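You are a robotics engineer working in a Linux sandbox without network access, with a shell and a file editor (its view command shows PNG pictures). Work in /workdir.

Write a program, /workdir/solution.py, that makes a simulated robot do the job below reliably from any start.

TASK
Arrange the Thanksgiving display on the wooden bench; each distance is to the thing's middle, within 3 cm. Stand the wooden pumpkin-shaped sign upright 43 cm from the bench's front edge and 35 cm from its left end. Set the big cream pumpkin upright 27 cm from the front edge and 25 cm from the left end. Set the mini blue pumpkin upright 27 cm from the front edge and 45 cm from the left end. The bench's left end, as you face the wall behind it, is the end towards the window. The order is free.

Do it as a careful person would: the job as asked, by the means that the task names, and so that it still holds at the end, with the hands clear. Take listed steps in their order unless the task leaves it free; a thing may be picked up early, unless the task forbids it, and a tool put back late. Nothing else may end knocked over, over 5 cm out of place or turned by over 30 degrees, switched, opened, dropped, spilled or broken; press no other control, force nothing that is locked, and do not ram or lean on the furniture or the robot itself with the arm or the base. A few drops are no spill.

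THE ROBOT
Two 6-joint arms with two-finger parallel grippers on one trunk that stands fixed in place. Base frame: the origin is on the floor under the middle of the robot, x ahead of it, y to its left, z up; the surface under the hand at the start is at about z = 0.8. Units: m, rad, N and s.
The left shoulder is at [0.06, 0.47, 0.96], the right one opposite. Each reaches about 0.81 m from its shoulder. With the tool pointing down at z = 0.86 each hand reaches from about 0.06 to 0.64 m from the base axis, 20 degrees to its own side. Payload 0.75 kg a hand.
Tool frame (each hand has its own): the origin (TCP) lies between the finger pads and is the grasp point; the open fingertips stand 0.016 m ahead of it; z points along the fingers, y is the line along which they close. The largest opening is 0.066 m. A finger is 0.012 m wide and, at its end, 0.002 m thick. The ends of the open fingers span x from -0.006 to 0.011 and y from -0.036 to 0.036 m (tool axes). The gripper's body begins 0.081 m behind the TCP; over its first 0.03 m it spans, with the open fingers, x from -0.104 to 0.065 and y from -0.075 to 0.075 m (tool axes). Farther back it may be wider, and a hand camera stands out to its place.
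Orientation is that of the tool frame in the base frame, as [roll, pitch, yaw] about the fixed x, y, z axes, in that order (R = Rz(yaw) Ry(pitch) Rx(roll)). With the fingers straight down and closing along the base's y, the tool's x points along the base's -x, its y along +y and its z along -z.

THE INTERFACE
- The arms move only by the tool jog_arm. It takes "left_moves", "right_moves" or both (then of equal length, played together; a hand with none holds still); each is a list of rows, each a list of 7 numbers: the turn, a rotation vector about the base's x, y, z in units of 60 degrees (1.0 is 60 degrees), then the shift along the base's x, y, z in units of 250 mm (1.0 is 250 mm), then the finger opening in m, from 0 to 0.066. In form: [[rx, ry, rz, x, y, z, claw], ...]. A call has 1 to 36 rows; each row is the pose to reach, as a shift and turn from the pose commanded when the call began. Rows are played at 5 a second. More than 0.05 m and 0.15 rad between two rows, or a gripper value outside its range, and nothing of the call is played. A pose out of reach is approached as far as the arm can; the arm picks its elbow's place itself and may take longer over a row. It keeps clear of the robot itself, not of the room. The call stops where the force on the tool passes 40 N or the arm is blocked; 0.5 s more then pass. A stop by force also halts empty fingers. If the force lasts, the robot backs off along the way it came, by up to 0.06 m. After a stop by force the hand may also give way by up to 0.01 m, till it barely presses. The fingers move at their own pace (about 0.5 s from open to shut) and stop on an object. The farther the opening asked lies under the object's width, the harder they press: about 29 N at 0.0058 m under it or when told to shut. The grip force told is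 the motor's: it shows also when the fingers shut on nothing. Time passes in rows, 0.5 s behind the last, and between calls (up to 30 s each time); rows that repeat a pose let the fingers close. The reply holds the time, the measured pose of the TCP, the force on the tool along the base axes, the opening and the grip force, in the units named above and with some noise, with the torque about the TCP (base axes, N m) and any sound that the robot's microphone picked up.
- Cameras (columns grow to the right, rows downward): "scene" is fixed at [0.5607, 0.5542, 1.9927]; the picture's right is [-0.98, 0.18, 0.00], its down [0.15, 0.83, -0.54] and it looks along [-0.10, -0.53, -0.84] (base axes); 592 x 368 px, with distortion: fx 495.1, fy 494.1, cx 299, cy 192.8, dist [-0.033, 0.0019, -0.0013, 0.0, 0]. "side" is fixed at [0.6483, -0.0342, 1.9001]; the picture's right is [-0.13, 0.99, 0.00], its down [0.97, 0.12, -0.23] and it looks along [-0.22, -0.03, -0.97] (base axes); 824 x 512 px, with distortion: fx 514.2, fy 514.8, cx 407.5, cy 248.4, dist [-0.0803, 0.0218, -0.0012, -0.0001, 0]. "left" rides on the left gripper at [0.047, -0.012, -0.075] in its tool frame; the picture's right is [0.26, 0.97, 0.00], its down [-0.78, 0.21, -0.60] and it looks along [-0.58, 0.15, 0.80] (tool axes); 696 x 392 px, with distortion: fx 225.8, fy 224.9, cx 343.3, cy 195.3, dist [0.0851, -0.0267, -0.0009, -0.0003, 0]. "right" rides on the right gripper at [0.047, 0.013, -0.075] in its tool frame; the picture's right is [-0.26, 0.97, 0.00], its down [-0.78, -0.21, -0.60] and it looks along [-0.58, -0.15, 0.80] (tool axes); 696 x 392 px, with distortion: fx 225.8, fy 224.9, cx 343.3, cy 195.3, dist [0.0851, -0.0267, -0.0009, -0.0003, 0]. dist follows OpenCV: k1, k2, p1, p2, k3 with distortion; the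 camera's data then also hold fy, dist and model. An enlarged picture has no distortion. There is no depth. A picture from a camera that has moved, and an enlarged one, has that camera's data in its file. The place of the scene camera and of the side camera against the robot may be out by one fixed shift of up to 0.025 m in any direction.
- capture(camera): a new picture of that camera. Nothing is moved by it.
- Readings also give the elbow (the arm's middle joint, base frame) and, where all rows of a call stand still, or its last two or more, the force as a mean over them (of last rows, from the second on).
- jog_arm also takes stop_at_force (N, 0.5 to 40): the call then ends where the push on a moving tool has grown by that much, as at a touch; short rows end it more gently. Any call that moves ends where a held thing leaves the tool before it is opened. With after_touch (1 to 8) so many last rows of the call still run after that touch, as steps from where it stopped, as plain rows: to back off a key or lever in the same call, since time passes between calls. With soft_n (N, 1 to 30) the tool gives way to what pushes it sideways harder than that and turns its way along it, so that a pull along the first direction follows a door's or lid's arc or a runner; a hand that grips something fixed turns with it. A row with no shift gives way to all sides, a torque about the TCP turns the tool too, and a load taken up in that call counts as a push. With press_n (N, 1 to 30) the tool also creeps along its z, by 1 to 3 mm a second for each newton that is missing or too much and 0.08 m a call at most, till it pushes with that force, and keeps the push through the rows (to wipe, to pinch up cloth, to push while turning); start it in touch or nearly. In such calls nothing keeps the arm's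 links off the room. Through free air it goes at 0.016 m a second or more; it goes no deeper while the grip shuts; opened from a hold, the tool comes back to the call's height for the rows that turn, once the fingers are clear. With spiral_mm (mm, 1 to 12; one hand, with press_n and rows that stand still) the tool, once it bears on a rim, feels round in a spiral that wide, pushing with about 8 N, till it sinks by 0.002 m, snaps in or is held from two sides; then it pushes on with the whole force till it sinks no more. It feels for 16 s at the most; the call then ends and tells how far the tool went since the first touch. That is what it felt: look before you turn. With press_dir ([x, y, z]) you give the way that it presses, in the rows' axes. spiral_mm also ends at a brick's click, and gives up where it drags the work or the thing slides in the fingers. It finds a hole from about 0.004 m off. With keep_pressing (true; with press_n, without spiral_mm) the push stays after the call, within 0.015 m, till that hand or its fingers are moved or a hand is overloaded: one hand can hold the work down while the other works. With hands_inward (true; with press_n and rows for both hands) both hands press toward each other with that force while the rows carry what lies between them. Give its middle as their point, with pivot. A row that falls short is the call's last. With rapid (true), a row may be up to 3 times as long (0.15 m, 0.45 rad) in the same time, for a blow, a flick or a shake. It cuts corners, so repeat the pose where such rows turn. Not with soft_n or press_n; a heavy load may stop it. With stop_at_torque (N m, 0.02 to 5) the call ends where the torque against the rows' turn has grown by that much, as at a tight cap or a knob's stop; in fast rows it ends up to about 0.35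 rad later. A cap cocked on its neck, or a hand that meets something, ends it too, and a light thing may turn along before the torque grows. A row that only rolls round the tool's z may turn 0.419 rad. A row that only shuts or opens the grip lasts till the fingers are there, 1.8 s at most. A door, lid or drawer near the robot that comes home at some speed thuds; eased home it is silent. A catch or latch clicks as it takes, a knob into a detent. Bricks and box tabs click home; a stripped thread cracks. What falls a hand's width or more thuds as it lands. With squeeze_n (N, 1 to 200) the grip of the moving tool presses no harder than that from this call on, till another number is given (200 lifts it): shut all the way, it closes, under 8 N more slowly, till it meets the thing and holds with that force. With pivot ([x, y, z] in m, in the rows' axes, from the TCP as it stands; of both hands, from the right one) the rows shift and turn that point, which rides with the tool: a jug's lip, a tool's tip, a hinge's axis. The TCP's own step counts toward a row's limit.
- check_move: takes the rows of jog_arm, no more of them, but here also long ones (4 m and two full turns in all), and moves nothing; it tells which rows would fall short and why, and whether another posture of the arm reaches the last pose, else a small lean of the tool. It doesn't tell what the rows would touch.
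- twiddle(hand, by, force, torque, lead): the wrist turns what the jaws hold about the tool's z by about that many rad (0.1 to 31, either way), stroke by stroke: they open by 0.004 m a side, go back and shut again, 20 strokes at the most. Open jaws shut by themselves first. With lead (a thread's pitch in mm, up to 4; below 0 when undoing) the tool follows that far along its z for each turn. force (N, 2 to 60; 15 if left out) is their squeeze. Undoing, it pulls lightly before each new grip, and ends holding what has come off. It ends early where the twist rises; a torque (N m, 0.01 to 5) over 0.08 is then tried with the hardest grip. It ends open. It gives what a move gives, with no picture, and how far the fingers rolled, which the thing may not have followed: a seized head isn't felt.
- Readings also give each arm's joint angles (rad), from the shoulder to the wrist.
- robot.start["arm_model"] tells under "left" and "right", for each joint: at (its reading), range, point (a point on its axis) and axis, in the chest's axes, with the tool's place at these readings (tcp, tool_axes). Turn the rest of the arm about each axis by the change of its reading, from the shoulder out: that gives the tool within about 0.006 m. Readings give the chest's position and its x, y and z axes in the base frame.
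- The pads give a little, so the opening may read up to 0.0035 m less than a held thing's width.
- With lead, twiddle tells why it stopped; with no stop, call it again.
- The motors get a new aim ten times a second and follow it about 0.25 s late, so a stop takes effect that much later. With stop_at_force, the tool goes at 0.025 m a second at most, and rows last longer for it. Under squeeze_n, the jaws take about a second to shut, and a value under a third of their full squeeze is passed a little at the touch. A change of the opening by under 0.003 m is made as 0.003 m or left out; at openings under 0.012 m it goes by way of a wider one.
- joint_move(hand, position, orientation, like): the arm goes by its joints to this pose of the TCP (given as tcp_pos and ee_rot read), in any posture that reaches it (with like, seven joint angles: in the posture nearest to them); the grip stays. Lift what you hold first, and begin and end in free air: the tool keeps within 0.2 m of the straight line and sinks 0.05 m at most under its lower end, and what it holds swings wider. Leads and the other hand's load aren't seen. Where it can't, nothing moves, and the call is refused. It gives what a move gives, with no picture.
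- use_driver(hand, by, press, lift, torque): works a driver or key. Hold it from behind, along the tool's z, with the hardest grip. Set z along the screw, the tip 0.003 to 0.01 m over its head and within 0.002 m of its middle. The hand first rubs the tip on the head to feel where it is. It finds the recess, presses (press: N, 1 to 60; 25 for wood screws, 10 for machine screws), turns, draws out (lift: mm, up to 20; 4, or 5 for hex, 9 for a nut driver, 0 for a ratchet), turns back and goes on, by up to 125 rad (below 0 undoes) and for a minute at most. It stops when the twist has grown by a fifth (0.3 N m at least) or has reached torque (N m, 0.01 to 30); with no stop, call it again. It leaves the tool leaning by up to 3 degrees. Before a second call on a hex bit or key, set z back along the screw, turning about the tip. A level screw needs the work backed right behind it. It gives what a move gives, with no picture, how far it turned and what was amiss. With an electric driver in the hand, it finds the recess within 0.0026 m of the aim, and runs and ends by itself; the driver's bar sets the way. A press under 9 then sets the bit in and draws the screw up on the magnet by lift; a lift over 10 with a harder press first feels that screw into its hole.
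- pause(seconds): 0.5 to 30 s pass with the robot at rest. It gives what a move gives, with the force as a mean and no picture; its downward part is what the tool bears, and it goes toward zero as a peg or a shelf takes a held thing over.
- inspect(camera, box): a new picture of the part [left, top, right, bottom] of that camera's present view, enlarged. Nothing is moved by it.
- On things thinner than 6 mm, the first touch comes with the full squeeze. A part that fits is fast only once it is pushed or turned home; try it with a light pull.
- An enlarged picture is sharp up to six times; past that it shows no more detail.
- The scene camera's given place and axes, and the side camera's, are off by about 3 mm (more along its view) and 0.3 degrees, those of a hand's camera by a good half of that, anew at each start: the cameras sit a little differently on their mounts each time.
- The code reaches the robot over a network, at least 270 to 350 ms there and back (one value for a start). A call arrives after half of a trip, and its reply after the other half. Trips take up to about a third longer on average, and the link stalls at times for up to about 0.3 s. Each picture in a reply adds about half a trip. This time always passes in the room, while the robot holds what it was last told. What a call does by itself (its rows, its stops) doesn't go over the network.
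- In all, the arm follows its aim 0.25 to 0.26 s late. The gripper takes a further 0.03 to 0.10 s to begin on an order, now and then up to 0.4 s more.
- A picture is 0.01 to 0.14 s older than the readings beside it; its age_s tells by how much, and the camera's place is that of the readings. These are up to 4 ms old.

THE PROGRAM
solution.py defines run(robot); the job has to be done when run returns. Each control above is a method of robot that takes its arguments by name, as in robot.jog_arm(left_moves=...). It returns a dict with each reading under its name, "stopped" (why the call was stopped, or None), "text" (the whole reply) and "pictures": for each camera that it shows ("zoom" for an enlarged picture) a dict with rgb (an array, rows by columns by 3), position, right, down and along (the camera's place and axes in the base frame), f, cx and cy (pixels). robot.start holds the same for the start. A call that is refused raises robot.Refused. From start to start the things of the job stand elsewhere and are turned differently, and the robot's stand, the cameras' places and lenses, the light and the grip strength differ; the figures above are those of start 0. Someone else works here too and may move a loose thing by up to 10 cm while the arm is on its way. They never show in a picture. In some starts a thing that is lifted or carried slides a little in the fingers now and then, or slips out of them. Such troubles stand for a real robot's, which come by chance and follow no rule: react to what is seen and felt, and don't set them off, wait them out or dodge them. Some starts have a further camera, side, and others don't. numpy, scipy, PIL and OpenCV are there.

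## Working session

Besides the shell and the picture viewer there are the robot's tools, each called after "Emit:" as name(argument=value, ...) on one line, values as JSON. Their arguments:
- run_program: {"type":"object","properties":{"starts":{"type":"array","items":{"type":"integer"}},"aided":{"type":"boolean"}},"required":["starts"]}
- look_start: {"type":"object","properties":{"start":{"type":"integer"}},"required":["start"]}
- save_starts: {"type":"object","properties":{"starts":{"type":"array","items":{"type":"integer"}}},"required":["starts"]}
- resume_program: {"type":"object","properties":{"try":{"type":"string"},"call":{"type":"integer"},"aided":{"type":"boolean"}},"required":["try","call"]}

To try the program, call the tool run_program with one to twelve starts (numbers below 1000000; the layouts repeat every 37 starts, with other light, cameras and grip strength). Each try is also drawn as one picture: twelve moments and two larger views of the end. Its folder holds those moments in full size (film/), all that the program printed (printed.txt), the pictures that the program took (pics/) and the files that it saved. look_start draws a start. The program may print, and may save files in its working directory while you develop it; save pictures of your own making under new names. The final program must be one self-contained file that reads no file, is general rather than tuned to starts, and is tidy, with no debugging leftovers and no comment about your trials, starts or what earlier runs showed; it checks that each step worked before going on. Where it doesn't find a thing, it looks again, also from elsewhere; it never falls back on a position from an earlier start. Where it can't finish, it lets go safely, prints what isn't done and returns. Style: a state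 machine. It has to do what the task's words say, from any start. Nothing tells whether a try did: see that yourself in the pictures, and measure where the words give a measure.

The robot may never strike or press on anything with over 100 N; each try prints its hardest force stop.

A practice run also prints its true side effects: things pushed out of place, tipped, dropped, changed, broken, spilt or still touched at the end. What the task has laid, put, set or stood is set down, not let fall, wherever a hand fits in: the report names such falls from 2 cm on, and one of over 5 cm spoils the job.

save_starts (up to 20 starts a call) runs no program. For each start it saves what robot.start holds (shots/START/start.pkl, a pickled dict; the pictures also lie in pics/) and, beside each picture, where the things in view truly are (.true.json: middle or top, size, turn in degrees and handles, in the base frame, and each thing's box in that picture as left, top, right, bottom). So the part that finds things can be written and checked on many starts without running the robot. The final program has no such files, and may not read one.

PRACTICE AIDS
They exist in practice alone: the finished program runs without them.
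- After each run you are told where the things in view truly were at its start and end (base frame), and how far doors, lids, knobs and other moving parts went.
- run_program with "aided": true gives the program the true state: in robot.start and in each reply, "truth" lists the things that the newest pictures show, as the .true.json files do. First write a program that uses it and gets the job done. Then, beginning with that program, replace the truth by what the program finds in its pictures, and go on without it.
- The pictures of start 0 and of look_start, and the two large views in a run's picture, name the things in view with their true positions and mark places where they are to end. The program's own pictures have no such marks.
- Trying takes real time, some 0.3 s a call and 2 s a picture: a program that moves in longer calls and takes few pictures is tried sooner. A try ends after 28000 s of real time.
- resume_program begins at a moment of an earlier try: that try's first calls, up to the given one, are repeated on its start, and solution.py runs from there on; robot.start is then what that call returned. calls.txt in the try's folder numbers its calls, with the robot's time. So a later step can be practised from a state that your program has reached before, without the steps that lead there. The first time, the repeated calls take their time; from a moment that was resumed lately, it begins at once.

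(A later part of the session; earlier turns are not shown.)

```bash
cd /workdir && sed -n 420,900p solution.py
```

```text
    def reach(self, tool):
        return np.linalg.norm((tool.place - self.shoulder)[..., :2], axis=-1)

    def follow(self, path, speed):
        """Moves smoothly along dense poses that begin at the present one; true if it got through."""
        q = np.unwrap(self.joints(path), axis=0)
        turns = Rotation.from_matrix(path.axes[1:] @ np.swapaxes(path.axes[:-1], 1, 2)).magnitude()
        length = max(np.linalg.norm(np.diff(path.place, axis=0), axis=1).sum(), 0.3 * turns.sum())
        t = np.r_[0, np.linspace(0, 1, max(3, int(1.5 * length / (0.2 * speed)) + 2)), 1, 1, 1]
        index = np.round((3 * t ** 2 - 2 * t ** 3) * (len(q) - 1)).astype(int)

        # The first aim is the present one. The last one gives up the lead, so that the joints rest unstrained.
        lead = np.clip(np.gradient(q, axis=0)[index] * len(q) / 0.003, -1, 1)
        lead[[0, -1]] = 0
        sag = np.interp(np.arange(len(t)), [0, 4], [self.sag, self.SAG + self.LOAD_SAG * self.load])
        q = q[index] + self.FRICTION * (1 + self.LOAD_FRICTION * self.load) * lead
        q[:, 1] -= sag * self.reach(path)[index]
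        aims = self.tool_at(q)
        for part in np.array_split(np.arange(1, len(t)), len(t) // 36 + 1):
            origin = aims[part[0] - 1]
            turn = Rotation.from_matrix(aims.axes[part] @ origin.axes.T).as_rotvec() / np.radians(60)
            if not self.jog(np.c_[turn, (aims.place[part] - origin.place) / 0.25, np.full(len(part), self.claw)]):
                return False
            self.sag = sag[-1]
        return True

    def line(self, goal, speed):
        return self.follow(self.tool.towards(goal, 200), speed)

    def join(self, path, speed):
        """Follows a path that begins near the present pose, easing onto it on the way."""
        tool, start = self.tool, path[0]
        fade = np.linspace(1, 0, len(path.place))[:, None] ** 2
        shift, twist = tool.place - start.place, Rotation.from_matrix(tool.axes @ start.axes.T).as_rotvec()
        return self.follow(Pose(path.place + fade * shift, turned(fade * twist) @ path.axes), speed)

    def retreat(self, goal, speed):
        """Goes straight to a goal in the clear, and on again if friction was taken for a collision."""
        return any(self.line(goal, speed) for _ in range(3))

    def settle(self, goal, speed):
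        """Goes straight to the goal and takes out what the joints fall short."""
        for _ in range(3):
            if not self.line(goal, speed):
                return False
            if np.linalg.norm(self.tool.place - goal.place) < 0.0025:
                break
        return True

    def swing(self, goal):
        """Goes to the goal with all joints turning evenly, without dipping on the way."""
        path = self.tool_at(np.linspace(self.joints(self.tool), self.joints(goal), 200))
        height = path.place[:, 2]
        path.place[:, 2] = np.maximum(height, np.linspace(height[0], height[-1], len(height)))
        return self.follow(path, 0.16)

    def above(self, tool):
        """The tool raised clear of everything on the bench, and drawn in to stay within easy reach."""
        tool = tool.shifted(np.maximum(CLEAR_HEIGHT - tool.place[..., 2:], 0) * UP)
        wrist = self.wrist(tool)
        level = wrist * [1, 1, 0]
        excess = np.linalg.norm(level, axis=-1) - np.sqrt(np.maximum(0.53 ** 2 - wrist[..., 2] ** 2, 0))
        return tool.shifted(-np.maximum(excess, 0)[..., None] * unit(level))

    def unload(self, short):
        """Hands the load over to the bench, which has kept the hand this far above its aim."""
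        rise = short - (self.sag - self.SAG) * self.reach(self.tool) ** 2
        self.load, self.sag = 0.0, self.SAG
        return self.jog(np.array([[0, 0, 0, 0, 0, share * rise / 0.25, self.claw] for share in (0.3, 0.7, 1)]))

    def grip(self, claw, seconds=0.8):
        rows = np.zeros((round(5 * seconds) + 3, 7))
        rows[:, 6] = np.r_[np.linspace(self.opening, claw, len(rows) - 2)[1:], claw, claw, claw].clip(0, OPEN)
        self.claw = claw
        return self.jog(rows)


# ---------------------------------------------------------------------------- pictures

TRUST = 0.1  # neighbouring outline points err alike, so each counts for only this much


class Unknown:
    """A pose that may be off by a shift (m) and by a turn (degrees) about a pivot."""

    def __init__(self, pose, shift, turn, pivot=None):
        self.prior = Pose(pose.place, Rotation.from_matrix(pose.axes).as_matrix())  # without rounding errors
        self.pivot = pose.place if pivot is None else pivot
        self.sigma = np.r_[np.ones(3) * shift, np.ones(3) * np.radians(turn)] + 1e-7
        self.error = np.zeros(6)

    @staticmethod
    def standing(pose, shift=0.1, turn=30):
        return Unknown(pose, [shift, shift, 0], [0, 0, turn])

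    def shared_with(self, pose, pivot):
        """Another pose that is off by the very same error."""
        twin = Unknown(pose, 0, 0, pivot)
        twin.sigma, twin.error = self.sigma, self.error
        return twin

    @property
    def surprise(self):
        return ((self.error / self.sigma) ** 2).sum()

    @property
    def pose(self):
        turn = turned(self.error[3:])
        return Pose(self.pivot + self.error[:3] + turn @ (self.prior.place - self.pivot), turn @ self.prior.axes)


def camera_pose(picture):
    axes = np.array([picture["right"], picture["down"], picture["along"]]).T
    return Pose(np.array(picture["position"]), axes)


class View:
    """A picture, the uncertain pose of its camera, and what hides parts of it."""

    def __init__(self, picture, mount):
        self.mount = mount
        self.focal = np.array([picture["f"], picture.get("fy", picture["f"])])
        self.centre = np.array([picture["cx"], picture["cy"]])
        self.distortion = np.array(picture.get("dist", np.zeros(5)))
        red, green, blue = cv2.split(np.log(cv2.GaussianBlur(picture["rgb"].astype(np.float32), (0, 0), 0.8) + 4))
        self.colour = np.dstack([red - green, green - blue, (red + green + blue) / 3])
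        self.size = np.array(red.shape[::-1])
        self.free = np.ones(red.shape, np.uint8)
        self.channels = {}

    @property
    def camera(self):
        return self.mount.pose

    def pixels(self, local):
        """Projects points that are given in the camera's axes."""
        flat = local[..., :2] / np.maximum(local[..., 2:], 1e-3)
        k1, k2, p1, p2, _ = self.distortion
        square = np.minimum((flat ** 2).sum(-1, keepdims=True), 3.2)
        bent = flat * (1 + k1 * square + k2 * square ** 2 + 2 * flat.clip(-2, 2) @ [[p2], [p1]]) + square * [p2, p1]
        return (self.centre + self.focal * bent).clip(-9000, 9000)

    def project(self, points):
        return self.pixels(self.camera.inner(points))

    def scale(self, points):
        """Pixels for each metre at these points."""
        return self.focal[0] / np.maximum(self.camera.inner(points)[..., 2], 0.02)

    def sample(self, image, pixels):
        flat = pixels.reshape(-1, pixels.shape[-2], 2).astype(np.float32)
        return cv2.remap(image, flat, None, cv2.INTER_LINEAR).reshape(pixels.shape[:-1] + image.shape[2:])

    def shows(self, pixels):
        return (self.sample(self.free, pixels) > 0) & ((pixels > 1) & (pixels < self.size - 2)).all(-1)

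    def hide_arm(self, arm):
        centres, radii = arm.balls(arm.tool, arm.opening)
        upper = np.linspace(centres[-1], arm.shoulder, 8)
        centres, radii = np.vstack([centres, upper]), np.r_[radii, [0.04] * 8]
        for pixel, radius in zip(self.project(centres), (radii + 0.015) * self.scale(centres)):
            cv2.circle(self.free, tuple(int(p) for p in pixel), int(radius), 0, -1)

    def hide_fingers(self, camera, opening):
        """Hides the fingers from the camera that has this pose in the tool's axes."""
        sections = [(0.016, -0.006, 0.009, 0.004), (-0.02, -0.012, 0.014, 0.02), (-0.045, -0.018, 0.024, 0.035),
                    (-0.064, -0.02, 0.026, 0.04)]
        for side in (-1, 1):
            corners = np.array([(x, side * (opening / 2 + y), z) for z, low, high, thick in sections
                                for x in (low, high) for y in (-0.0005, thick)])
            edges = np.linspace(corners[:, None], corners[None], 8).reshape(-1, 3)
            cv2.fillConvexPoly(self.free, cv2.convexHull(self.pixels(camera.inner(edges)).astype(np.int32)), 0)
        self.free = cv2.erode(self.free, np.ones((5, 5), np.uint8))

    def wood_colour(self):
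        """The bench's colour in this camera, which all other colours are judged against."""
        pixels = self.project(grid(np.arange(0.24, 0.8, 0.01), np.arange(-1.0, 0.3, 0.01), [TOP]))
        return np.median(self.sample(self.colour, pixels)[self.shows(pixels)], axis=0)

    def develop(self, wood):
        red, green, light = cv2.split((self.colour - wood).astype(np.float32))
        yellow = green - red
        pale = ramp(-red, 0.05, 0.12) * ramp(red, -0.42, -0.34)
        stroke = cv2.getStructuringElement(cv2.MORPH_ELLIPSE, (int(self.focal[0] / 80) | 1,) * 2)
        plain = cv2.morphologyEx(light, cv2.MORPH_OPEN, stroke)  # without the sign's white lettering
        self.channels = {
            "blue": ramp(-red, 0.33, 0.45) * ramp(yellow, 0.02, 0.1),
            "cream": ramp(yellow, 0.04, 0.1) * pale * ramp(light, -0.7, -0.3),
            "twine": ramp(yellow, 0.08, 0.18) * ramp(red, -0.22, -0.12) * ramp(light, -1.6, -1.1),
            "wood": ramp(red, -0.26, -0.08) * ramp(light, -1.1, -0.45),
            "blue edge": -2 * red,
            "cream edge": 2 * (yellow - red) + 0.7 * light,
            "twine edge": 4 * yellow,
            "dark edge": -1.5 * plain,
            "any edge": 2 * plain,
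        }

    def blob_scores(self, channel, centres, radius):
        """How well a ball of that colour and size fits at each of the centres."""
        pixels, size = self.project(centres), radius * self.scale(centres)
        sums = cv2.integral(np.dstack([self.channels[channel] * self.free, self.free]).astype(np.float64))

        def boxed(half):
            x0, y0 = np.round(pixels - half[:, None]).clip(0, self.size).astype(int).T
            x1, y1 = np.round(pixels + half[:, None] + 1).clip(0, self.size).astype(int).T
            return (sums[y1, x1] - sums[y0, x1] - sums[y1, x0] + sums[y0, x0]).T

        core, middle, wide = boxed(0.75 * size), boxed(1.15 * size), boxed(1.7 * size)
        ring = wide - middle
        return core[0] / np.maximum(core[1], 0.4 * (1.5 * size) ** 2) - ring[0] / np.maximum(ring[1], size ** 2)


@dataclass
class Outline:
    """Points of a body's outline, each with the plane through the camera in which it was seen."""
    view: View
    body: Unknown
    points: np.ndarray  # in the body's axes
    planes: np.ndarray  # normals, in the camera's axes
    weights: np.ndarray  # 1 for a clear edge, 0 for none

    def errors(self):
        """Each point's distance from its plane, and the noise to be expected in it."""
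        local = self.view.camera.inner(self.body.pose.outer(self.points))
        return (local * self.planes).sum(-1), np.hypot(0.0008, 0.5 * local[:, 2] / self.view.focal[0])

    def support(self):
        errors, noise = self.errors()
        return self.weights / (1 + (errors / (2.5 * noise)) ** 2)


def contour(view, pose, cloud, count):
    """Points spread along the outline of a convex point set, with outward picture directions."""
    local = view.camera.inner(pose.outer(cloud))
    cloud, local = cloud[local[:, 2] > 0.02], local[local[:, 2] > 0.02]
    if len(cloud) < 8:
        return np.zeros((0, 3)), np.zeros((0, 2))
    flat = local[:, :2] / local[:, 2:]
    order = cv2.convexHull((1000 * flat).astype(np.float32), returnPoints=False)[:, 0]
    order = np.r_[order, order[0]]
    steps = np.diff(flat[order], axis=0)
    run = np.r_[0, np.cumsum(np.linalg.norm(steps, axis=1) * local[order[1:], 2])]
    where = np.interp((np.arange(count) + 0.5) / count * run[-1], run, np.arange(len(run)))
    edge, share = where.astype(int), (where % 1)[:, None]
    return (1 - share) * cloud[order[edge]] + share * cloud[order[edge + 1]], unit(steps[edge, ::-1] * [1, -1])


def flanks(view, pose, nodes, count):
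    """Points on both flanks of a bent tube, with outward picture directions."""
    where = np.linspace(0.3, len(nodes) - 1, count)
    chain = np.stack([np.interp(where, np.arange(len(nodes)), column) for column in nodes.T], -1)
    sight = unit(chain[:, :3] - pose.inner(view.camera.place))
    across = unit(np.cross(np.gradient(chain[:, :3], axis=0), sight))
    points = np.vstack([chain[:, :3] + side * chain[:, 3:] * across for side in (-1, 1)])
    centres = view.project(pose.outer(np.tile(chain[:, :3], (2, 1))))
    return points, unit(view.project(pose.outer(points)) - centres)


def unhidden(view, points, blockers, margin):
    """Which points have a free line of sight past the blockers, given as (distance function, pose)."""
    rays = unit(view.camera.place - points)
    along = np.minimum(np.arange(0.012, 0.34, 0.016), np.linalg.norm(view.camera.place - points, axis=1)[:, None])
    samples = points[:, None] + along[..., None] * rays[:, None]
    free = np.ones(len(points), bool)
    for distance, pose in blockers:
        free &= distance(pose.inner(samples)).min(-1) > margin
    return free


def find_edges(view, body, points, outward, channel, reach):
    """Searches across the outline, up to `reach` metres, for the step in the channel."""
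    local = view.camera.inner(body.pose.outer(points))
    pixels, scale = view.pixels(local), view.focal[0] / np.maximum(local[:, 2], 0.02)
    pace = np.maximum(0.75, reach * scale / 8)[:, None]
    along = np.linspace(-12, 12, 25) * pace
    spots = pixels[:, None] + along[..., None] * outward[:, None]
    values, shown = view.sample(view.channels[channel], spots), view.shows(spots)
    steps = (values[:, :-4] + values[:, 1:-3] - values[:, 3:-1] - values[:, 4:]) / 2
    steps = (np.abs(steps) if channel == "any edge" else steps) * (shown[:, :-4] & shown[:, 4:])
    nearness = np.exp(-0.5 * (along[:, 2:-2] / np.maximum(1.5, reach * scale)[:, None]) ** 2)
    best = np.argmax((np.minimum(steps, 1) + 0.1 * steps)[:, 1:-1] * nearness[:, 1:-1], axis=1) + 1
    before, peak, after = (steps[np.arange(len(best)), best + k] for k in (-1, 0, 1))
    offset = best - 10 + np.clip((after - before) / np.maximum(2 * (2 * peak - before - after), 1e-6), -1, 1)
    flat = local[:, :2] / local[:, 2:] + offset[:, None] * pace * outward / view.focal
    planes = unit(np.c_[outward, -(flat * outward).sum(-1)])
    seen = shown[:, 9:16].all(1) & (local[:, 2] > 0.02)
    return Outline(view, body, points[seen], planes[seen], ramp(peak, 0.12, 0.5)[seen])


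def adjust(outlines, unknowns):
    """Moves the unknown poses until the outlines fit their pictures, discounting stray points."""
    slots = {id(unknown.error): slice(6 * i, 6 * i + 6) for i, unknown in enumerate(unknowns)}
    sigma = np.concatenate([unknown.sigma for unknown in unknowns])
    for slack in (30, 8, 4, 2.5, 2.5):
        matrix = np.diag(sigma ** -2.0)
        pull = -matrix @ np.concatenate([unknown.error for unknown in unknowns])
        for outline in outlines:
            errors, noise = outline.errors()
            points = outline.body.pose.outer(outline.points)
            normals = outline.planes @ outline.view.camera.axes.T
            slopes = np.zeros((len(points), len(sigma)))
            for unknown, sign in ((outline.body, 1), (outline.view.mount, -1)):
                if id(unknown.error) in slots:
                    levers = points - unknown.pivot - unknown.error[:3]
                    slopes[:, slots[id(unknown.error)]] = sign * np.c_[normals, np.cross(levers, normals)]
            weights = TRUST * outline.weights / (noise ** 2 + (errors / slack) ** 2)
            matrix += slopes.T @ (weights[:, None] * slopes)
            pull -= slopes.T @ (weights * errors)
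        step = sigma * np.linalg.solve(sigma[:, None] * matrix * sigma, sigma * pull)
        for unknown in unknowns:
            unknown.error += step[slots[id(unknown.error)]]


# --------------------------------------------------------------------- fitting outlines

WORK_AREA = grid(np.arange(0.16, 0.8, 0.004), np.arange(-0.72, 0.5, 0.004), [TOP])
CONVINCING = 0.38  # the least score of a fit that is believed
merit = itemgetter(0)


def trace(views, shape, body, reach, blockers=()):
    """The shape's outlines near where the body's pose puts them."""
    outlines = []
    for view in views:
        for points, outward, channel in shape.contours(view, body.pose, reach):
            free = unhidden(view, body.pose.outer(points), blockers, 0.003)
            if free.any():
                outlines.append(find_edges(view, body, points[free], outward[free], channel, reach))
    return outlines


def support(outlines):
    """The share of the visible outline that lies on edges, lowered if little of it is visible."""
    shares = np.concatenate([outline.support() for outline in outlines] + [[]])
    return shares.sum() / (len(shares) + 12)


def fit(views, shape, body, blockers=(), mounts=(), reaches=(0.012, 0.006, 0.003)):
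    """Draws the body, and the mounts if any, onto the edges in the views; returns the outlines."""
    for reach in reaches:
        outlines = trace(views, shape, body, reach, blockers)
        adjust(outlines, [body, *mounts])
    return outlines


def marked_at(shape, mark, yaw):
    pose = Pose.standing(mark[0], mark[1], yaw)
    return pose.shifted(-pose.axes @ (shape.mark * [1, 1, 0]))


def agree(first, second, distance):
    return np.linalg.norm(first.place - second.place) < distance and abs(wrap(first.yaw - second.yaw)) < 0.5


def best_heading(views, shape, mark, headings, blockers=()):
    poses = [marked_at(shape, mark, yaw) for yaw in headings]
    return max(poses, key=lambda p: support(trace(views, shape, Unknown.standing(p), 0.003, blockers)))


def blobs(view, shape, centres, count):
    """The likeliest of these places for the shape's mark, going by colour and size."""
    scores = view.blob_scores(shape.colour, centres, shape.mark_radius)
    found = []
    while len(found) < count and scores.max() > 0.2:
        found.append(centres[np.argmax(scores)])
        scores[np.linalg.norm(centres - found[-1], axis=1) < 2 * shape.mark_radius] = 0
    return found


def colouring(views, shape, pose):
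    """How well the shape's mark shows its colour in the view that shows it best."""
    mark = pose.outer(shape.mark[None])
    return max(0, *(view.blob_scores(shape.colour, mark, shape.mark_radius)[0] for view in views))


def sight(views, thing, blockers=()):
    """The standing pose that the views bear out best, with its outlines; None if none convinces."""
    shape = thing.shape

    def tried(guess, leeway=0.1, reaches=(0.012, 0.006, 0.003), bonus=0.0):
        body = Unknown.standing(guess, leeway, shape.shows_heading * 500 * leeway)
        outlines = fit(views, shape, body, blockers, reaches=reaches)
        return support(outlines) + 0.2 * colouring(views, shape, body.pose) + bonus, body.pose, outlines

    fits = [] if thing.pose is None else [tried(thing.pose, leeway=0.005, bonus=0.06)]
    if not fits or merit(fits[0]) < 0.6:
        marks = [mark for view in views for mark in blobs(view, shape, WORK_AREA + shape.mark * UP, 4)]
        marks = [a for i, a in enumerate(marks) if all(np.linalg.norm(a - b) > 0.012 for b in marks[:i])]
        rough = [tried(marked_at(shape, mark, yaw), reaches=(0.02, 0.01))
                 for mark in marks for yaw in shape.headings(thing.pose)]
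        fits += [tried(pose) for _, pose, _ in sorted(rough, key=merit)[-4:]]
    score, pose, outlines = max(fits, key=merit, default=(0, None, None))
    return outlines if score > CONVINCING and colouring(views, shape, pose) >= shape.least_colouring else None


class Edge:
    """One edge of the bench top, which runs from the front left corner."""

    def __init__(self, along, inward, length, lowest, highest):
        self.inward = np.array(inward)
        self.points = np.linspace(0.02, length, 80)[:, None] * along
        self.offsets = np.arange(lowest, highest, 0.004)

    def contours(self, view, pose, reach):
        """Nothing where the camera is outside the edge, as it then also sees the bench's side."""
        if pose.inner(view.camera.place) @ (self.inward + 0.05 * UP) < 0:
            return []
        outside, inside = (view.project(pose.outer(self.points + k * self.inward)) for k in (-0.002, 0.002))
        run = unit(np.gradient(inside, axis=0))[:, ::-1] * [1, -1]
        return [(self.points, run * np.sign(((outside - inside) * run).sum(-1, keepdims=True)), "wood")]

    def sight(self, view):
        """Sweeps the edge across the picture for the step from wood to grey; returns its outlines."""
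        offset, yaw = grid(self.offsets, np.radians(np.arange(-8, 9))).T
        across = np.abs(self.inward)
        places = np.array([0.2, 0.3, TOP]) * (1 - across) + offset[:, None] * across
        poses = Pose.standing(places[:, 0], places[:, 1], yaw)
        inside, outside = (view.project(poses.outer(self.points + k * self.inward)) for k in (0.008, -0.008))
        steps = view.sample(view.channels["wood"], inside) - view.sample(view.channels["wood"], outside)
        scores = (steps * view.shows(inside) * view.shows(outside)).sum(1)
        if scores.max() < 8:
            return []
        outlines = fit([view], self, Unknown.standing(poses[np.argmax(scores)]))
        return outlines if support(outlines) > 0.3 else []


FRONT_EDGE = Edge((0, -1, 0), (1.0, 0, 0), 1.0, 0.05, 0.35)
LEFT_EDGE = Edge((1, 0, 0), (0, -1.0, 0), 0.8, 0.15, 0.7)


# -------------------------------------------------------------------------------- eyes

ALL_ROUND = np.radians(np.arange(0, 360, 8))


class Eyes:
    """Keeps the poses of the bench and the things up to date, in the frame of the fixed cameras."""

    def __init__(self, link, arms, things):
        self.link, self.arms, self.things = link, arms, things
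        pictures = link.reading["pictures"]
        self.mounts = {name: Unknown(camera_pose(pictures[name]), 0.012, 0.3)
                       for name in ("scene", "side") if name in pictures}
        self.wood = {}  # the bench's colour in each camera
        self.views = {}  # the latest view of each fixed camera
        self.bench = None
        for camera in self.mounts:
            self.fixed_view(camera, pictures[camera])
        for arm in arms:
            self.hand_view(arm)

    def developed(self, camera, view):
        if camera not in self.wood:
            self.wood[camera] = view.wood_colour()
        view.develop(self.wood[camera])
        return view

    def fixed_view(self, camera, picture):
        mount = self.mounts[camera]
        view = View(picture, mount.shared_with(camera_pose(picture), mount.pivot))
        for arm in self.arms:
            view.hide_arm(arm)
        return self.developed(camera, view)

    def fixed_views(self):
        self.views = {camera: self.fixed_view(camera, self.link.picture(camera)) for camera in self.mounts}
        return list(self.views.values())

    def enlarged_views(self, thing):
        middle, views = thing.pose.outer(thing.shape.middle[None]), []
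        for camera, view in self.views.items():
            centre, half = view.project(middle), thing.shape.extent * view.scale(middle)
            box = np.vstack([centre - half, centre + half]).clip(0, view.size)
            picture = view.shows(centre).all() and self.link.enlargement(camera, box.ravel())
            if picture:
                views.append(self.fixed_view(camera, picture))
        return views

    def hand_view(self, arm, hand=None):
        """A view from the hand, whose true pose is the given unknown or else near its reading."""
```

```bash
cd /workdir && sed -n 900,1477p solution.py
```

```text
        """A view from the hand, whose true pose is the given unknown or else near its reading."""
        picture = self.link.picture(arm.side)
        hand = hand or Unknown(arm.tool, 0.012, 3)
        camera = arm.tool.inverse() @ camera_pose(picture)
        view = View(picture, hand.shared_with(hand.prior @ camera, hand.pivot))
        view.hide_fingers(camera, arm.opening)
        return self.developed(arm.side, view)

    def blockers(self, thing):
        return [(other.shape.distance, other.pose) for other in self.things
                if other is not thing and other.pose is not None]

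    def survey(self, hand_views):
        """Fits cameras, bench and things to each other; true if both edges were found."""
        views = self.fixed_views() + hand_views
        sightings = {edge: [edge.sight(view) for view in views] for edge in (FRONT_EDGE, LEFT_EDGE)}
        if not all(any(found) for found in sightings.values()):
            return False
        front, left = (next(filter(None, found))[0].body.pose for found in sightings.values())
        bodies = dict.fromkeys(sightings, Unknown.standing(Pose.standing(front.place[0], left.place[1], 0.0), turn=3))
        for thing in self.things:
            found = [outlines for outlines in (sight([view], thing) for view in views) if outlines]
            if found:
                pose = max(found, key=support)[0].body.pose
                sightings[thing.shape] = [outlines for outlines in found if agree(outlines[0].body.pose, pose, 0.08)]
                bodies[thing.shape] = Unknown.standing(pose, turn=thing.shape.shows_heading * 30)
        unknowns = list(dict.fromkeys([*bodies.values(), *(view.mount for view in views)]))
        adjust([replace(outline, body=bodies[shape]) for shape, found in sightings.items()
                for outlines in found for outline in outlines], unknowns)
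        for reach in (0.006, 0.003):
            outlines = [outline for shape, body in bodies.items() for outline in trace(views, shape, body, reach)]
            adjust(outlines, unknowns)
        self.bench = bodies[FRONT_EDGE].pose
        return True

    def look(self):
        """Finds the things with the fixed cameras; true if one is not where it was."""
        self.fixed_views()
        return self.locate(self.things)

    def locate(self, things):
        """Finds these things in the latest fixed views; true if one is not where it was."""
        moved = False
        for thing in things:
            outlines = sight(self.views.values(), thing, self.blockers(thing))
            thing.seen = bool(outlines)
            if outlines:
                moved |= thing.pose is None or not agree(outlines[0].body.pose, thing.pose, 0.015)
                thing.pose = outlines[0].body.pose
        return moved

    def look_from(self, arm):
        """Looks with a hand's camera for the things that the fixed cameras miss."""
        view = self.hand_view(arm)
        known = [(edge.sight(view), self.bench) for edge in (FRONT_EDGE, LEFT_EDGE)]
        known += [(sight([view], thing), thing.pose) for thing in self.things if thing.seen]
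        adjust([replace(outline, body=Unknown(pose, 0, 0)) for outlines, pose in known for outline in outlines or []
                if abs(wrap(outline.body.pose.yaw - pose.yaw)) < 0.5], [view.mount])
        for thing in self.things:
            outlines = not thing.seen and sight([view], thing, self.blockers(thing))
            if outlines:
                thing.seen = True
                if thing.pose is None or not agree(outlines[0].body.pose, thing.pose, TOLERANCE):
                    thing.pose = outlines[0].body.pose

    def study(self, thing):
        """Finds which way the stem points, in enlarged pictures."""
        views = self.enlarged_views(thing) if thing.shape.by_stem else []
        shape, blockers = thing.shape, self.blockers(thing)
        if not views:
            return
        mark = thing.pose.outer(shape.mark[None])[0]
        yaw = thing.pose.yaw if shape.shows_heading else best_heading(views, shape, mark, ALL_ROUND, blockers).yaw
        highest = 0.3
        for turn, doubt in ((0, 0), (np.pi, 0.04 * shape.shows_heading)):
            body = Unknown.standing(marked_at(shape, mark, yaw + turn))
            score = support(fit(views, shape, body, blockers)) - doubt
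            score += np.mean([shape.ornament(view, body.pose) for view in views])
            if score > highest:
                thing.pose, highest = body.pose, score


class Guide:
    """Follows one thing from the hand's way in until it is let go.

    A hand truly lies a centimetre or two and some degrees from where it reads. That error
    is measured against the thing, and taken out of every pose that the arm is sent to.
    """

    def __init__(self, eyes, arm, thing, grip):
        self.eyes, self.arm, self.thing, self.shape = eyes, arm, thing, thing.shape
        self.grip = self.taken = grip  # the tool's pose in the thing's axes: now, and as it took hold
        self.shift, self.twist = np.zeros(3), np.eye(3)  # the error, in base axes and in tool axes
        self.locked = False

    @property
    def tool(self):
        return Pose(self.arm.tool.place + self.shift, self.arm.tool.axes @ self.twist)

    @tool.setter
    def tool(self, true):
        self.shift, self.twist = true.place - self.arm.tool.place, self.arm.tool.axes.T @ true.axes

    @property
    def load(self):
        return self.tool @ self.grip.inverse()

    def aim(self, pose):
        """What the arm must read for the hand to have its grip on the thing at this pose."""
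        tool = pose @ self.grip
        return Pose(tool.place - self.shift, tool.axes @ self.twist.T)

    def likely_shifts(self, view):
        """Shifts of the hand, across its camera's view, that put the thing's mark on a patch of its colour."""
        expected = self.thing.pose.outer(self.shape.mark[None])[0]
        around = expected + grid(*[np.arange(-0.06, 0.06, 0.002)] * 2) @ view.camera.axes[:, :2].T
        shifts = [expected - mark for mark in blobs(view, self.shape, around, 2)]
        return [shift for shift in shifts if np.linalg.norm(shift) < 0.05]

    def look_ahead(self):
        """Measures the hand against the standing thing; false if that is not where it should be."""
        hand = Unknown(self.tool, 0.004, 1.5) if self.locked else Unknown(self.tool, 0.012, 3)
        view = self.eyes.hand_view(self.arm, hand)
        shifts = [np.zeros(3)] + ([] if self.locked else self.likely_shifts(view))
        depths = np.outer([0, -0.01, 0.01], view.camera.axes[:, 2])
        fits = []
        for start in (shift + depth for shift in shifts for depth in depths):
            hand.error[:] = np.r_[start, 0, 0, 0]
            body = Unknown(self.thing.pose, 0, [0, 0, self.shape.heading_doubt])
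            outlines = fit([view], self.shape, body, mounts=[hand], reaches=(0.012, 0.007, 0.004, 0.003, 0.002))
            mark = body.pose.outer(self.shape.mark[None])
            coloured = self.locked or view.blob_scores(self.shape.colour, mark, self.shape.mark_radius)[0] > 0.25
            fits.append((coloured * support(outlines) - 0.004 * hand.surprise, hand.pose, body.pose))
        score, tool, pose = max(fits, key=merit)
        self.locked = score > 0.2
        if self.locked:
            self.tool, self.thing.pose = tool, pose
        return self.locked

    def look_at_load(self):
        """Measures the held thing in the fingers and over the bench; false if it has slid or is lost."""
        lean = 2 if self.shape.shows_heading else 0.5
        view = self.eyes.hand_view(self.arm, Unknown(self.tool, 0, 0))
        unslid, fits = self.tool @ self.taken.inverse(), []
        for drop in (0, 0.007, 0.014):
            body = Unknown(unslid.shifted(-drop * UP), 0.003 + drop / 3, lean, self.tool.place)
            outlines = fit([view], self.shape, body, reaches=(0.01 + drop / 2, 0.01, 0.006, 0.004, 0.002))
            fits.append((support(outlines) - 0.04 * (drop > 0), body.pose))
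        score, pose = max(fits, key=merit)
        if score > 0.2:
            self.grip = pose.inverse() @ self.tool
        views = self.eyes.fixed_views()
        body = Unknown(self.load, [0.004, 0.004, 0.003 if len(views) > 1 else 0.001], lean, self.tool.place)
        if support(fit(views, self.shape, body, self.eyes.blockers(self.thing), reaches=(0.008, 0.005, 0.003))) > 0.4:
            self.tool = body.pose @ self.grip
        self.thing.pose = self.load
        return score > 0.2 and np.linalg.norm(self.grip.place - self.taken.place) < 0.01

    def find_load(self):
        """Searches widely, with all cameras at once, for a load that has slid and may lean on the bench."""
        hand = Unknown(self.tool, 0.003, 1)
        views = [self.eyes.hand_view(self.arm, hand), *self.eyes.fixed_views()]
        unslid, fits = self.tool @ self.taken.inverse(), []
        swings = [-0.1, 0, 0.1] if self.shape.shows_heading else [0]
        for drop, deeper, swing in grid([0, 0.016], [-0.012, 0, 0.016], swings):
            body = Unknown(unslid, 0.012, 5 if self.shape.shows_heading else 1, self.tool.place)
            body.error[:] = np.r_[-drop * UP - deeper * self.tool.axes[:, 2] * [1, 1, 0], swing * unslid.axes[:, 0]]
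            hand.error[:] = 0
            outlines = fit(views, self.shape, body, self.eyes.blockers(self.thing), [hand],
                           reaches=(0.015, 0.01, 0.006, 0.004, 0.003))
            doubt = 0.005 * (body.surprise + hand.surprise) + ramp(body.pose.tilt, 0.17, 0.4)
            fits.append((support(outlines) - doubt, hand.pose, body.pose))
        score, tool, pose = max(fits, key=merit)
        if score > 0.3:
            self.tool, self.grip = tool, pose.inverse() @ tool
        self.thing.pose, self.taken = self.load, self.grip


# ---------------------------------------------------------------------------- planning

STAND_OFF = 0.09  # the hand comes in along its fingers from this far


@dataclass
class Plan:
    """One arm takes a thing with one grip and carries it along a route."""
    thing: Thing
    arm: Arm
    grip: Pose
    route: Pose
    done: bool = False

    @property
    def run(self):
        """The travel from the route's start to each of its poses."""
        return np.r_[0, np.cumsum(travel(self.route[:-1], self.route[1:]))]


def travel(first, second):
    """How far apart standing poses are, with a turn counted as the way of a point 0.1 m out."""
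    return np.linalg.norm(second.place - first.place, axis=-1) + 0.1 * np.abs(wrap(second.yaw - first.yaw))


def crowding(clearance, roomy):
    """Cost of passing close to something."""
    return np.where(clearance > 0.004, 4 * ramp(-clearance, -roomy, 0) ** 3, np.inf)


class Planner:
    """Chooses the arm, the grip, the heading and the route that keep most room to spare."""
    RELAY_COST = 3.0
    MAX_STOPS = 4
    # Places (x, y) where a thing may be set down in between, with the turn that it is given.
    STOPS = grid(np.arange(0.34, 0.63, 0.055), np.arange(-0.15, 0.16, 0.05), np.radians([-50, -25, 0, 15, 30, 50]))

    def __init__(self, arms, bench, thing, things):
        self.arms, self.bench, self.thing, self.shape = arms, bench, thing, thing.shape
        self.others = [(t.shape, t.pose) for t in things if t is not thing and t.pose is not None]
        self.reserved = [(t.shape, t.at_goal(bench.yaw)) for t in things
                         if t is not thing and isinstance(t.shape, Pumpkin)]
        grips = self.shape.grips
        own = (self.shape.distance(grips.tools.outer(GRIPPER[:, :3])) - GRIPPER[:, 3]).min(-1)
        self.grips, self.own_costs = grips.tools, grips.costs + crowding(own - 0.006, 0.015)

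    def setbacks(self, arm):
        """Cost of each grip for being like one with which this arm did not get through."""
        angles = [Rotation.from_matrix(self.grips.axes @ plan.grip.axes.T).magnitude()
                  for plan in self.thing.plans if plan.arm is arm and not plan.done]
        return sum(0.5 + np.exp(-(angle / 0.25) ** 2) for angle in angles)

    def drawing_in(self, first, second):
        """Cost of shortening a long arm's span under a heavy load: its friction then reads as a collision."""
        shortening = np.maximum(first, 0.49) - np.maximum(second, 0.49)
        return 250 * ramp(self.shape.mass, 0.3, 0.5) * np.maximum(shortening, 0)

    def thing_clearance(self, poses, obstacles):
        clearance = np.ones(poses.place.shape[:-1])
        for shape, pose in obstacles:
            mine = shape.distance(pose.inner(poses.outer(self.shape.skin)))
            theirs = self.shape.distance(poses.inverse().outer(pose.outer(shape.skin)))
            clearance = np.minimum(clearance, np.minimum(mine.min(-1), theirs.min(-1)))
        return clearance

    def hand_clearance(self, arm, tools):
        centres, radii = arm.balls(tools, self.shape.grips.wide)
        clearance = np.ones(tools.place.shape[:-1])
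        for shape, pose in self.others:
            clearance = np.minimum(clearance, (shape.distance(pose.inner(centres)) - radii).min(-1))
        return clearance

    def grip_costs(self, arm, pose):
        """The cost of going in to and out of every grip, with the thing standing at this pose."""
        tools = pose @ self.grips
        costs = arm.strain(tools) + self.own_costs + self.setbacks(arm) / 2
        fine = np.isfinite(costs)
        tools = tools[fine]
        near = tools.backed(STAND_OFF)
        high = arm.above(near)
        way = [tools, tools.backed(STAND_OFF / 2), near]
        way += [near.shifted(k * (high.place - near.place)) for k in (0.33, 0.67, 1)]
        costs[fine] += 0.3 * np.max([arm.strain(step) for step in way], axis=0)
        costs[fine] += crowding(np.min([self.hand_clearance(arm, step) for step in way], axis=0), 0.05)
        return costs

    def route(self, arm, grip, end):
        """The best curve from where the thing stands to the end pose, and what it costs."""
        start = self.thing.pose
        share, angle, size = grid([0.1, 0.5, 0.9], np.radians(np.arange(0, 360, 45)), [0, 0.08, 0.16, 0.3]).T
        bends = start.place + share[:, None] * (end.place - start.place) + size[:, None] * aimed(angle, 0.0)[..., 0]

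        def curve(bend, count):
            t = np.linspace(0, 1, count)[:, None]
            place = (1 - t) ** 2 * start.place + 2 * t * (1 - t) * bend[..., None, :] + t ** 2 * end.place
            return Pose.standing(place[..., 0], place[..., 1], start.yaw + t[:, 0] * wrap(end.yaw - start.yaw))

        curves = curve(bends, 24)
        tools = curves @ grip
        clearance = np.minimum(self.thing_clearance(curves, self.others), self.hand_clearance(arm, tools))
        clearance += np.maximum(0.008 - clearance[:, :1], 0)
        depth = self.bench.inner(curves.place)[..., 0]
        costs = arm.strain(tools) + 3 * crowding(clearance, 0.06)
        costs += 100 * np.maximum(np.minimum(depth[:, :1], 0.12) - depth, 0)
        costs += 100 * np.maximum(depth - np.maximum(depth[:, :1], 0.46), 0)
        costs[np.abs(np.diff(arm.joints(tools), axis=1)).max((1, 2)) > 0.4] = np.inf
        costs = costs.mean(1) + 5 * np.linalg.norm(np.diff(curves.place, axis=1), axis=-1).sum(1)
        spans = arm.span(tools)
        costs += self.drawing_in(spans[:, :-1], spans[:, 1:]).sum(1) - self.drawing_in(spans[:, 0], spans[:, -1])
        return curve(bends[np.argmin(costs)], 1000), costs.min()

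    def plan(self, aside):
        """The cheapest way to the goal, directly or by way of a stop, or else just aside; or None."""
        start = self.thing.pose
        goals = self.thing.at_goal(start.yaw + np.radians(np.arange(-180, 180, 5)))
        x, y, turn = self.STOPS[np.hypot(*(self.STOPS[:, :2] - start.place[:2]).T) > 0.05].T
        stops = Pose.standing(x, y, start.yaw + turn)
        ends = Pose(np.vstack([goals.place, stops.place]), np.vstack([goals.axes, stops.axes]))
        final = np.arange(len(ends.place)) < len(goals.place)
        turns = 0.6 * wrap(ends.yaw[:, None] - np.r_[start.yaw, goals.yaw]) ** 2

        # These tables run over arms, end poses and grips.
        room = crowding(self.thing_clearance(ends, self.others), 0.05) * 2
        room[final] += 2 * crowding(self.thing_clearance(goals, self.reserved), 0.05)
        at_end = np.array([[self.grip_costs(arm, end) for end in ends] for arm in self.arms]) + room[:, None]
        at_start = np.array([[self.grip_costs(arm, start)] for arm in self.arms])
        spans = np.array([arm.span(ends[:, None] @ self.grips[None]) for arm in self.arms])
        first_spans = np.array([arm.span(start @ self.grips) for arm in self.arms])[:, None]
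        costs = at_start + at_end + turns[:, :1] + self.drawing_in(first_spans, spans)
        carries = sum(plan.done for plan in self.thing.plans)
        for stop in np.flatnonzero(~final):
            if carries >= self.MAX_STOPS:
                costs[:, stop] = np.inf
            elif aside:
                costs[:, stop] += crowding(self.thing_clearance(ends[stop], self.reserved), 0.1)
            else:
                onward = at_end[:, stop, None] + at_end[:, final] + turns[stop, 1:, None]
                onward += self.drawing_in(spans[:, stop, None], spans[:, final])
                costs[:, stop] += self.RELAY_COST * (1 + carries) + onward.min()

        best, lowest = None, np.inf
        for flat in np.argsort(costs, axis=None)[:200:4]:
            side, end, index = np.unravel_index(flat, costs.shape)
            if costs[side, end, index] + 0.5 >= lowest:
                break
            grip = self.grips[index]
            route, cost = self.route(self.arms[side], grip, ends[end])
            if costs[side, end, index] + cost < lowest:
                best = Plan(self.thing, self.arms[side], grip, route)
                lowest = costs[side, end, index] + cost
        return best


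# ----------------------------------------------------------------------- state machine

class Job:
    """Each state does one step, checks it, and returns the next state."""
    GOOD_ENOUGH = 0.014  # a thing measured farther than this from its place is moved again
    LIFT = 0.014  # things are carried so low that a slip does no harm
    LEAN = np.radians(2.5)
    MAX_TRIES = 12
    # Places (x, y) with azimuth and pitch from which the left hand's camera overlooks the bench.
    LOOKOUTS = [((0.24, 0.2), -15, 90), ((0.33, 0.16), -75, 90), ((0.32, 0.13), -15, 90), ((0.36, 0.15), -25, 72),
                ((0.46, 0.26), -15, 85)]

    def __init__(self, robot):
        self.link = Link(robot)
        self.arms = [Arm(self.link, side) for side in ("left", "right")]
        self.things = [Thing(name, SHAPES[name]) for name in PLACES]
        self.eyes = Eyes(self.link, self.arms, self.things)
        self.plan = self.guide = None
        self.legs = 0  # legs of the route that may still be tried
        self.opening = OPEN  # of the fingers, as they took hold

    def run(self):
        state = self.survey
        while state:
            state = state()

    # Steps that several states share.

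    def holding(self):
        low, high = self.plan.thing.shape.grips.held
        return low < self.plan.arm.opening < high

    def lookouts(self, arm):
        """Brings the hand to one lookout after the other."""
        arm.grip(OPEN, 0.4)
        for (x, y), azimuth, pitch in self.LOOKOUTS:
            place = np.array([x, y * arm.outward, CLEAR_HEIGHT + 0.02])
            if arm.swing(Pose.pointing(place, azimuth * arm.outward, pitch)):
                yield

    def load_secure(self):
        return abs(self.plan.arm.opening - self.opening) < 0.0025 and self.guide.look_at_load()

    def touches_down(self):
        self.guide.look_at_load()
        return self.guide.load.place[2] < TOP + 0.004

    def steer(self, pose, within):
        """Brings the held thing upright to the pose, going by the cameras; false if the hold is lost."""
        for _ in range(4):
            now = self.guide.load
            if np.linalg.norm(now.place - pose.place) < within and now.tilt < self.LEAN:
                break
            self.plan.arm.line(self.guide.aim(pose), 0.04)
            if not self.load_secure():
                return False
        return True

    # The states.

    def survey(self):
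        """Finds the bench's edges, and from them where each thing belongs."""
        self.arms[1].swing(self.arms[1].rest)
        views = []
        for arm in self.arms:
            views += [self.eyes.hand_view(arm) for _ in self.lookouts(arm)]
            arm.swing(arm.rest)
            if self.eyes.survey(views):
                break
        if self.eyes.bench is None:
            return self.finish
        for thing in self.things:
            from_front, from_left = PLACES[thing.name]
            thing.goal = self.eyes.bench.outer(np.array([[from_front, -from_left, 0.0]]))[0]
        return self.inspect

    def inspect(self):
        """Measures all things with both hands out of the way."""
        self.eyes.look()
        return self.choose if all(thing.seen for thing in self.things) else self.search

    def search(self):
        """Looks with the hands' cameras for what the fixed ones do not show."""
        for arm in self.arms:
            if not all(thing.seen for thing in self.things):
                for _ in self.lookouts(arm):
                    self.eyes.look_from(arm)
                    if all(thing.seen for thing in self.things):
                        break
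                arm.swing(arm.rest)
        fallen = self.plan and not self.plan.thing.seen  # then it may lie anywhere in the way
        return self.finish if fallen else self.choose

    def choose(self):
        """Plans the next move; if the things block each other, one is moved aside."""
        due = [thing for thing in self.things
               if thing.seen and thing.miss > self.GOOD_ENOUGH and len(thing.plans) < self.MAX_TRIES]
        for aside in (False, True):
            for thing in due:
                if not (aside and thing.miss < TOLERANCE):
                    self.eyes.study(thing)
                    self.plan = Planner(self.arms, self.eyes.bench, thing, self.things).plan(aside)
                    if self.plan:
                        thing.plans.append(self.plan)
                        return self.approach
        return self.finish

    def approach(self):
        """Comes down in front of the grip, and turns back if anything was moved meanwhile."""
        arm, thing = self.plan.arm, self.plan.thing
        near = (thing.pose @ self.plan.grip).backed(STAND_OFF)
        arm.grip(thing.shape.grips.wide, 0.4)
        if not arm.swing(arm.above(near)) or self.eyes.look():
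            return self.park
        return self.align if arm.line(near, 0.1) and not self.eyes.look() else self.rise

    def align(self):
        """Closes in on the grip under the hand camera's guidance."""
        arm, thing = self.plan.arm, self.plan.thing
        guide = self.guide = Guide(self.eyes, arm, thing, self.plan.grip)
        if not guide.look_ahead():
            return self.rise
        for back in (0.05, 0.025):
            if not arm.line(guide.aim(thing.pose).backed(back), 0.06) or not guide.look_ahead():
                return self.withdraw
        return self.take if arm.settle(guide.aim(thing.pose), 0.04) else self.withdraw

    def take(self):
        arm, thing, guide = self.plan.arm, self.plan.thing, self.guide
        if not guide.look_ahead():
            return self.withdraw
        if np.linalg.norm(guide.aim(thing.pose).place - arm.tool.place) > 0.003:
            arm.settle(guide.aim(thing.pose), 0.03)
        guide.grip = guide.taken = thing.pose.inverse() @ guide.tool
        arm.grip(thing.shape.grips.tight, 1.2)
        self.opening = arm.opening
        return self.lift if self.holding() else self.release

    def lift(self):
        arm = self.plan.arm
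        arm.load = self.plan.thing.shape.mass
        arm.line(arm.tool.shifted(self.LIFT * UP), 0.03)
        self.legs = self.plan.run[-1] // self.plan.thing.shape.leg + 6
        return self.carry if self.load_secure() else self.level

    def carry(self):
        """Follows the next leg of the route, as long as the load is secure and its neighbours stay put."""
        plan, guide = self.plan, self.guide
        others = [thing for thing in self.things if thing is not plan.thing]
        route = plan.route.shifted(self.LIFT * UP)
        here = np.argmin(travel(route, guide.load))
        self.legs -= 1
        if self.legs < 0 or not self.steer(route[here], 0.008) or self.eyes.locate(others):
            return self.level
        left = plan.run[-1] - plan.run[here]
        if left > 0.005:
            legs = np.ceil(left / guide.shape.leg)
            leg = route[here:np.searchsorted(plan.run, plan.run[here] + left / legs) + 1]
            arrived = plan.arm.join(guide.aim(leg), 0.05) and legs == 1
            if not self.load_secure():
                return self.level
            if not arrived:
                return self.carry
        plan.done = self.steer(route[-1].shifted(-0.004 * UP), 0.006)
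        return self.set_down if plan.done else self.level

    def level(self):
        """After a carry was cut short, brings the load upright over its foot, or it would topple when let go."""
        for _ in range(5):
            if not self.holding():
                return self.get_clear
            self.guide.find_load()
            load = self.guide.load
            if load.tilt < self.LEAN:
                break
            height = np.clip(load.outer(self.guide.shape.skin)[:, 2].min() - TOP, 0.002, self.LIFT)
            self.plan.arm.line(self.guide.aim(load.upright().shifted(height * UP)), 0.03)
        return self.set_down

    def set_down(self):
        """Lowers the load until the hand falls short of its aim, which shows that the bench bears it."""
        arm = self.plan.arm
        tool, short = arm.tool, 0.0
        most = 0.1 * arm.reach(tool) ** 2  # the arm gives this much when it presses with some 15 N
        for _ in range(12):
            if not self.holding():
                return self.get_clear
            if short > most or short > 0.005 and self.touches_down():
                break
            height = arm.tool.place[2] - 0.006
            if arm.line(tool.shifted((height - tool.place[2]) * UP), 0.02):
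                short += arm.tool.place[2] - height
            else:
                short = 0.0
        arm.unload(short)
        return self.release

    def get_clear(self):
        """The load has left the fingers but may lean on one: they ease it upright, and rise before they open."""
        arm, guide = self.plan.arm, self.guide
        arm.load, arm.sag = 0.0, min(arm.sag, arm.SAG)
        for _ in range(3):
            guide.find_load()
            if guide.load.tilt < self.LEAN:
                break
            arm.line(arm.tool.shifted((guide.aim(guide.load.upright()).place - arm.tool.place) * [1, 1, 0]), 0.02)
        arm.grip(min(arm.opening + 0.012, OPEN))
        arm.retreat(arm.tool.shifted(0.03 * UP), 0.03)
        return self.release

    def release(self):
        thing = self.plan.thing
        thing.pose = self.guide.load.upright()
        self.plan.arm.grip(thing.shape.grips.wide, 1.6)
        return self.withdraw

    def withdraw(self):
        arm = self.plan.arm
        return self.rise if arm.retreat(arm.tool.backed(STAND_OFF).shifted(0.01 * UP), 0.06) else self.stuck

    def rise(self):
        arm = self.plan.arm
        return self.park if arm.retreat(arm.above(arm.tool), 0.12) else self.stuck

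    def park(self):
        self.plan.arm.swing(self.plan.arm.rest)
        return self.inspect

    def stuck(self):
        """The open hand cannot get away; forcing it would only knock things over."""
        print(f"Not done: the {self.plan.arm.side} hand is blocked near the {self.plan.thing.name}.")
        return self.finish

    def finish(self):
        """Tells what is not done."""
        if self.eyes.bench is None:
            print("Not done: the bench's edges were not found, so nothing was moved.")
            return
        for thing in self.things:
            if not thing.seen:
                print(f"Not done: the {thing.name} was not found standing upright.")
            elif thing.miss > TOLERANCE:
                print(f"Not done: the {thing.name} stands {100 * thing.miss:.0f} cm from its place.")


def run(robot):
    Job(robot).run()
```

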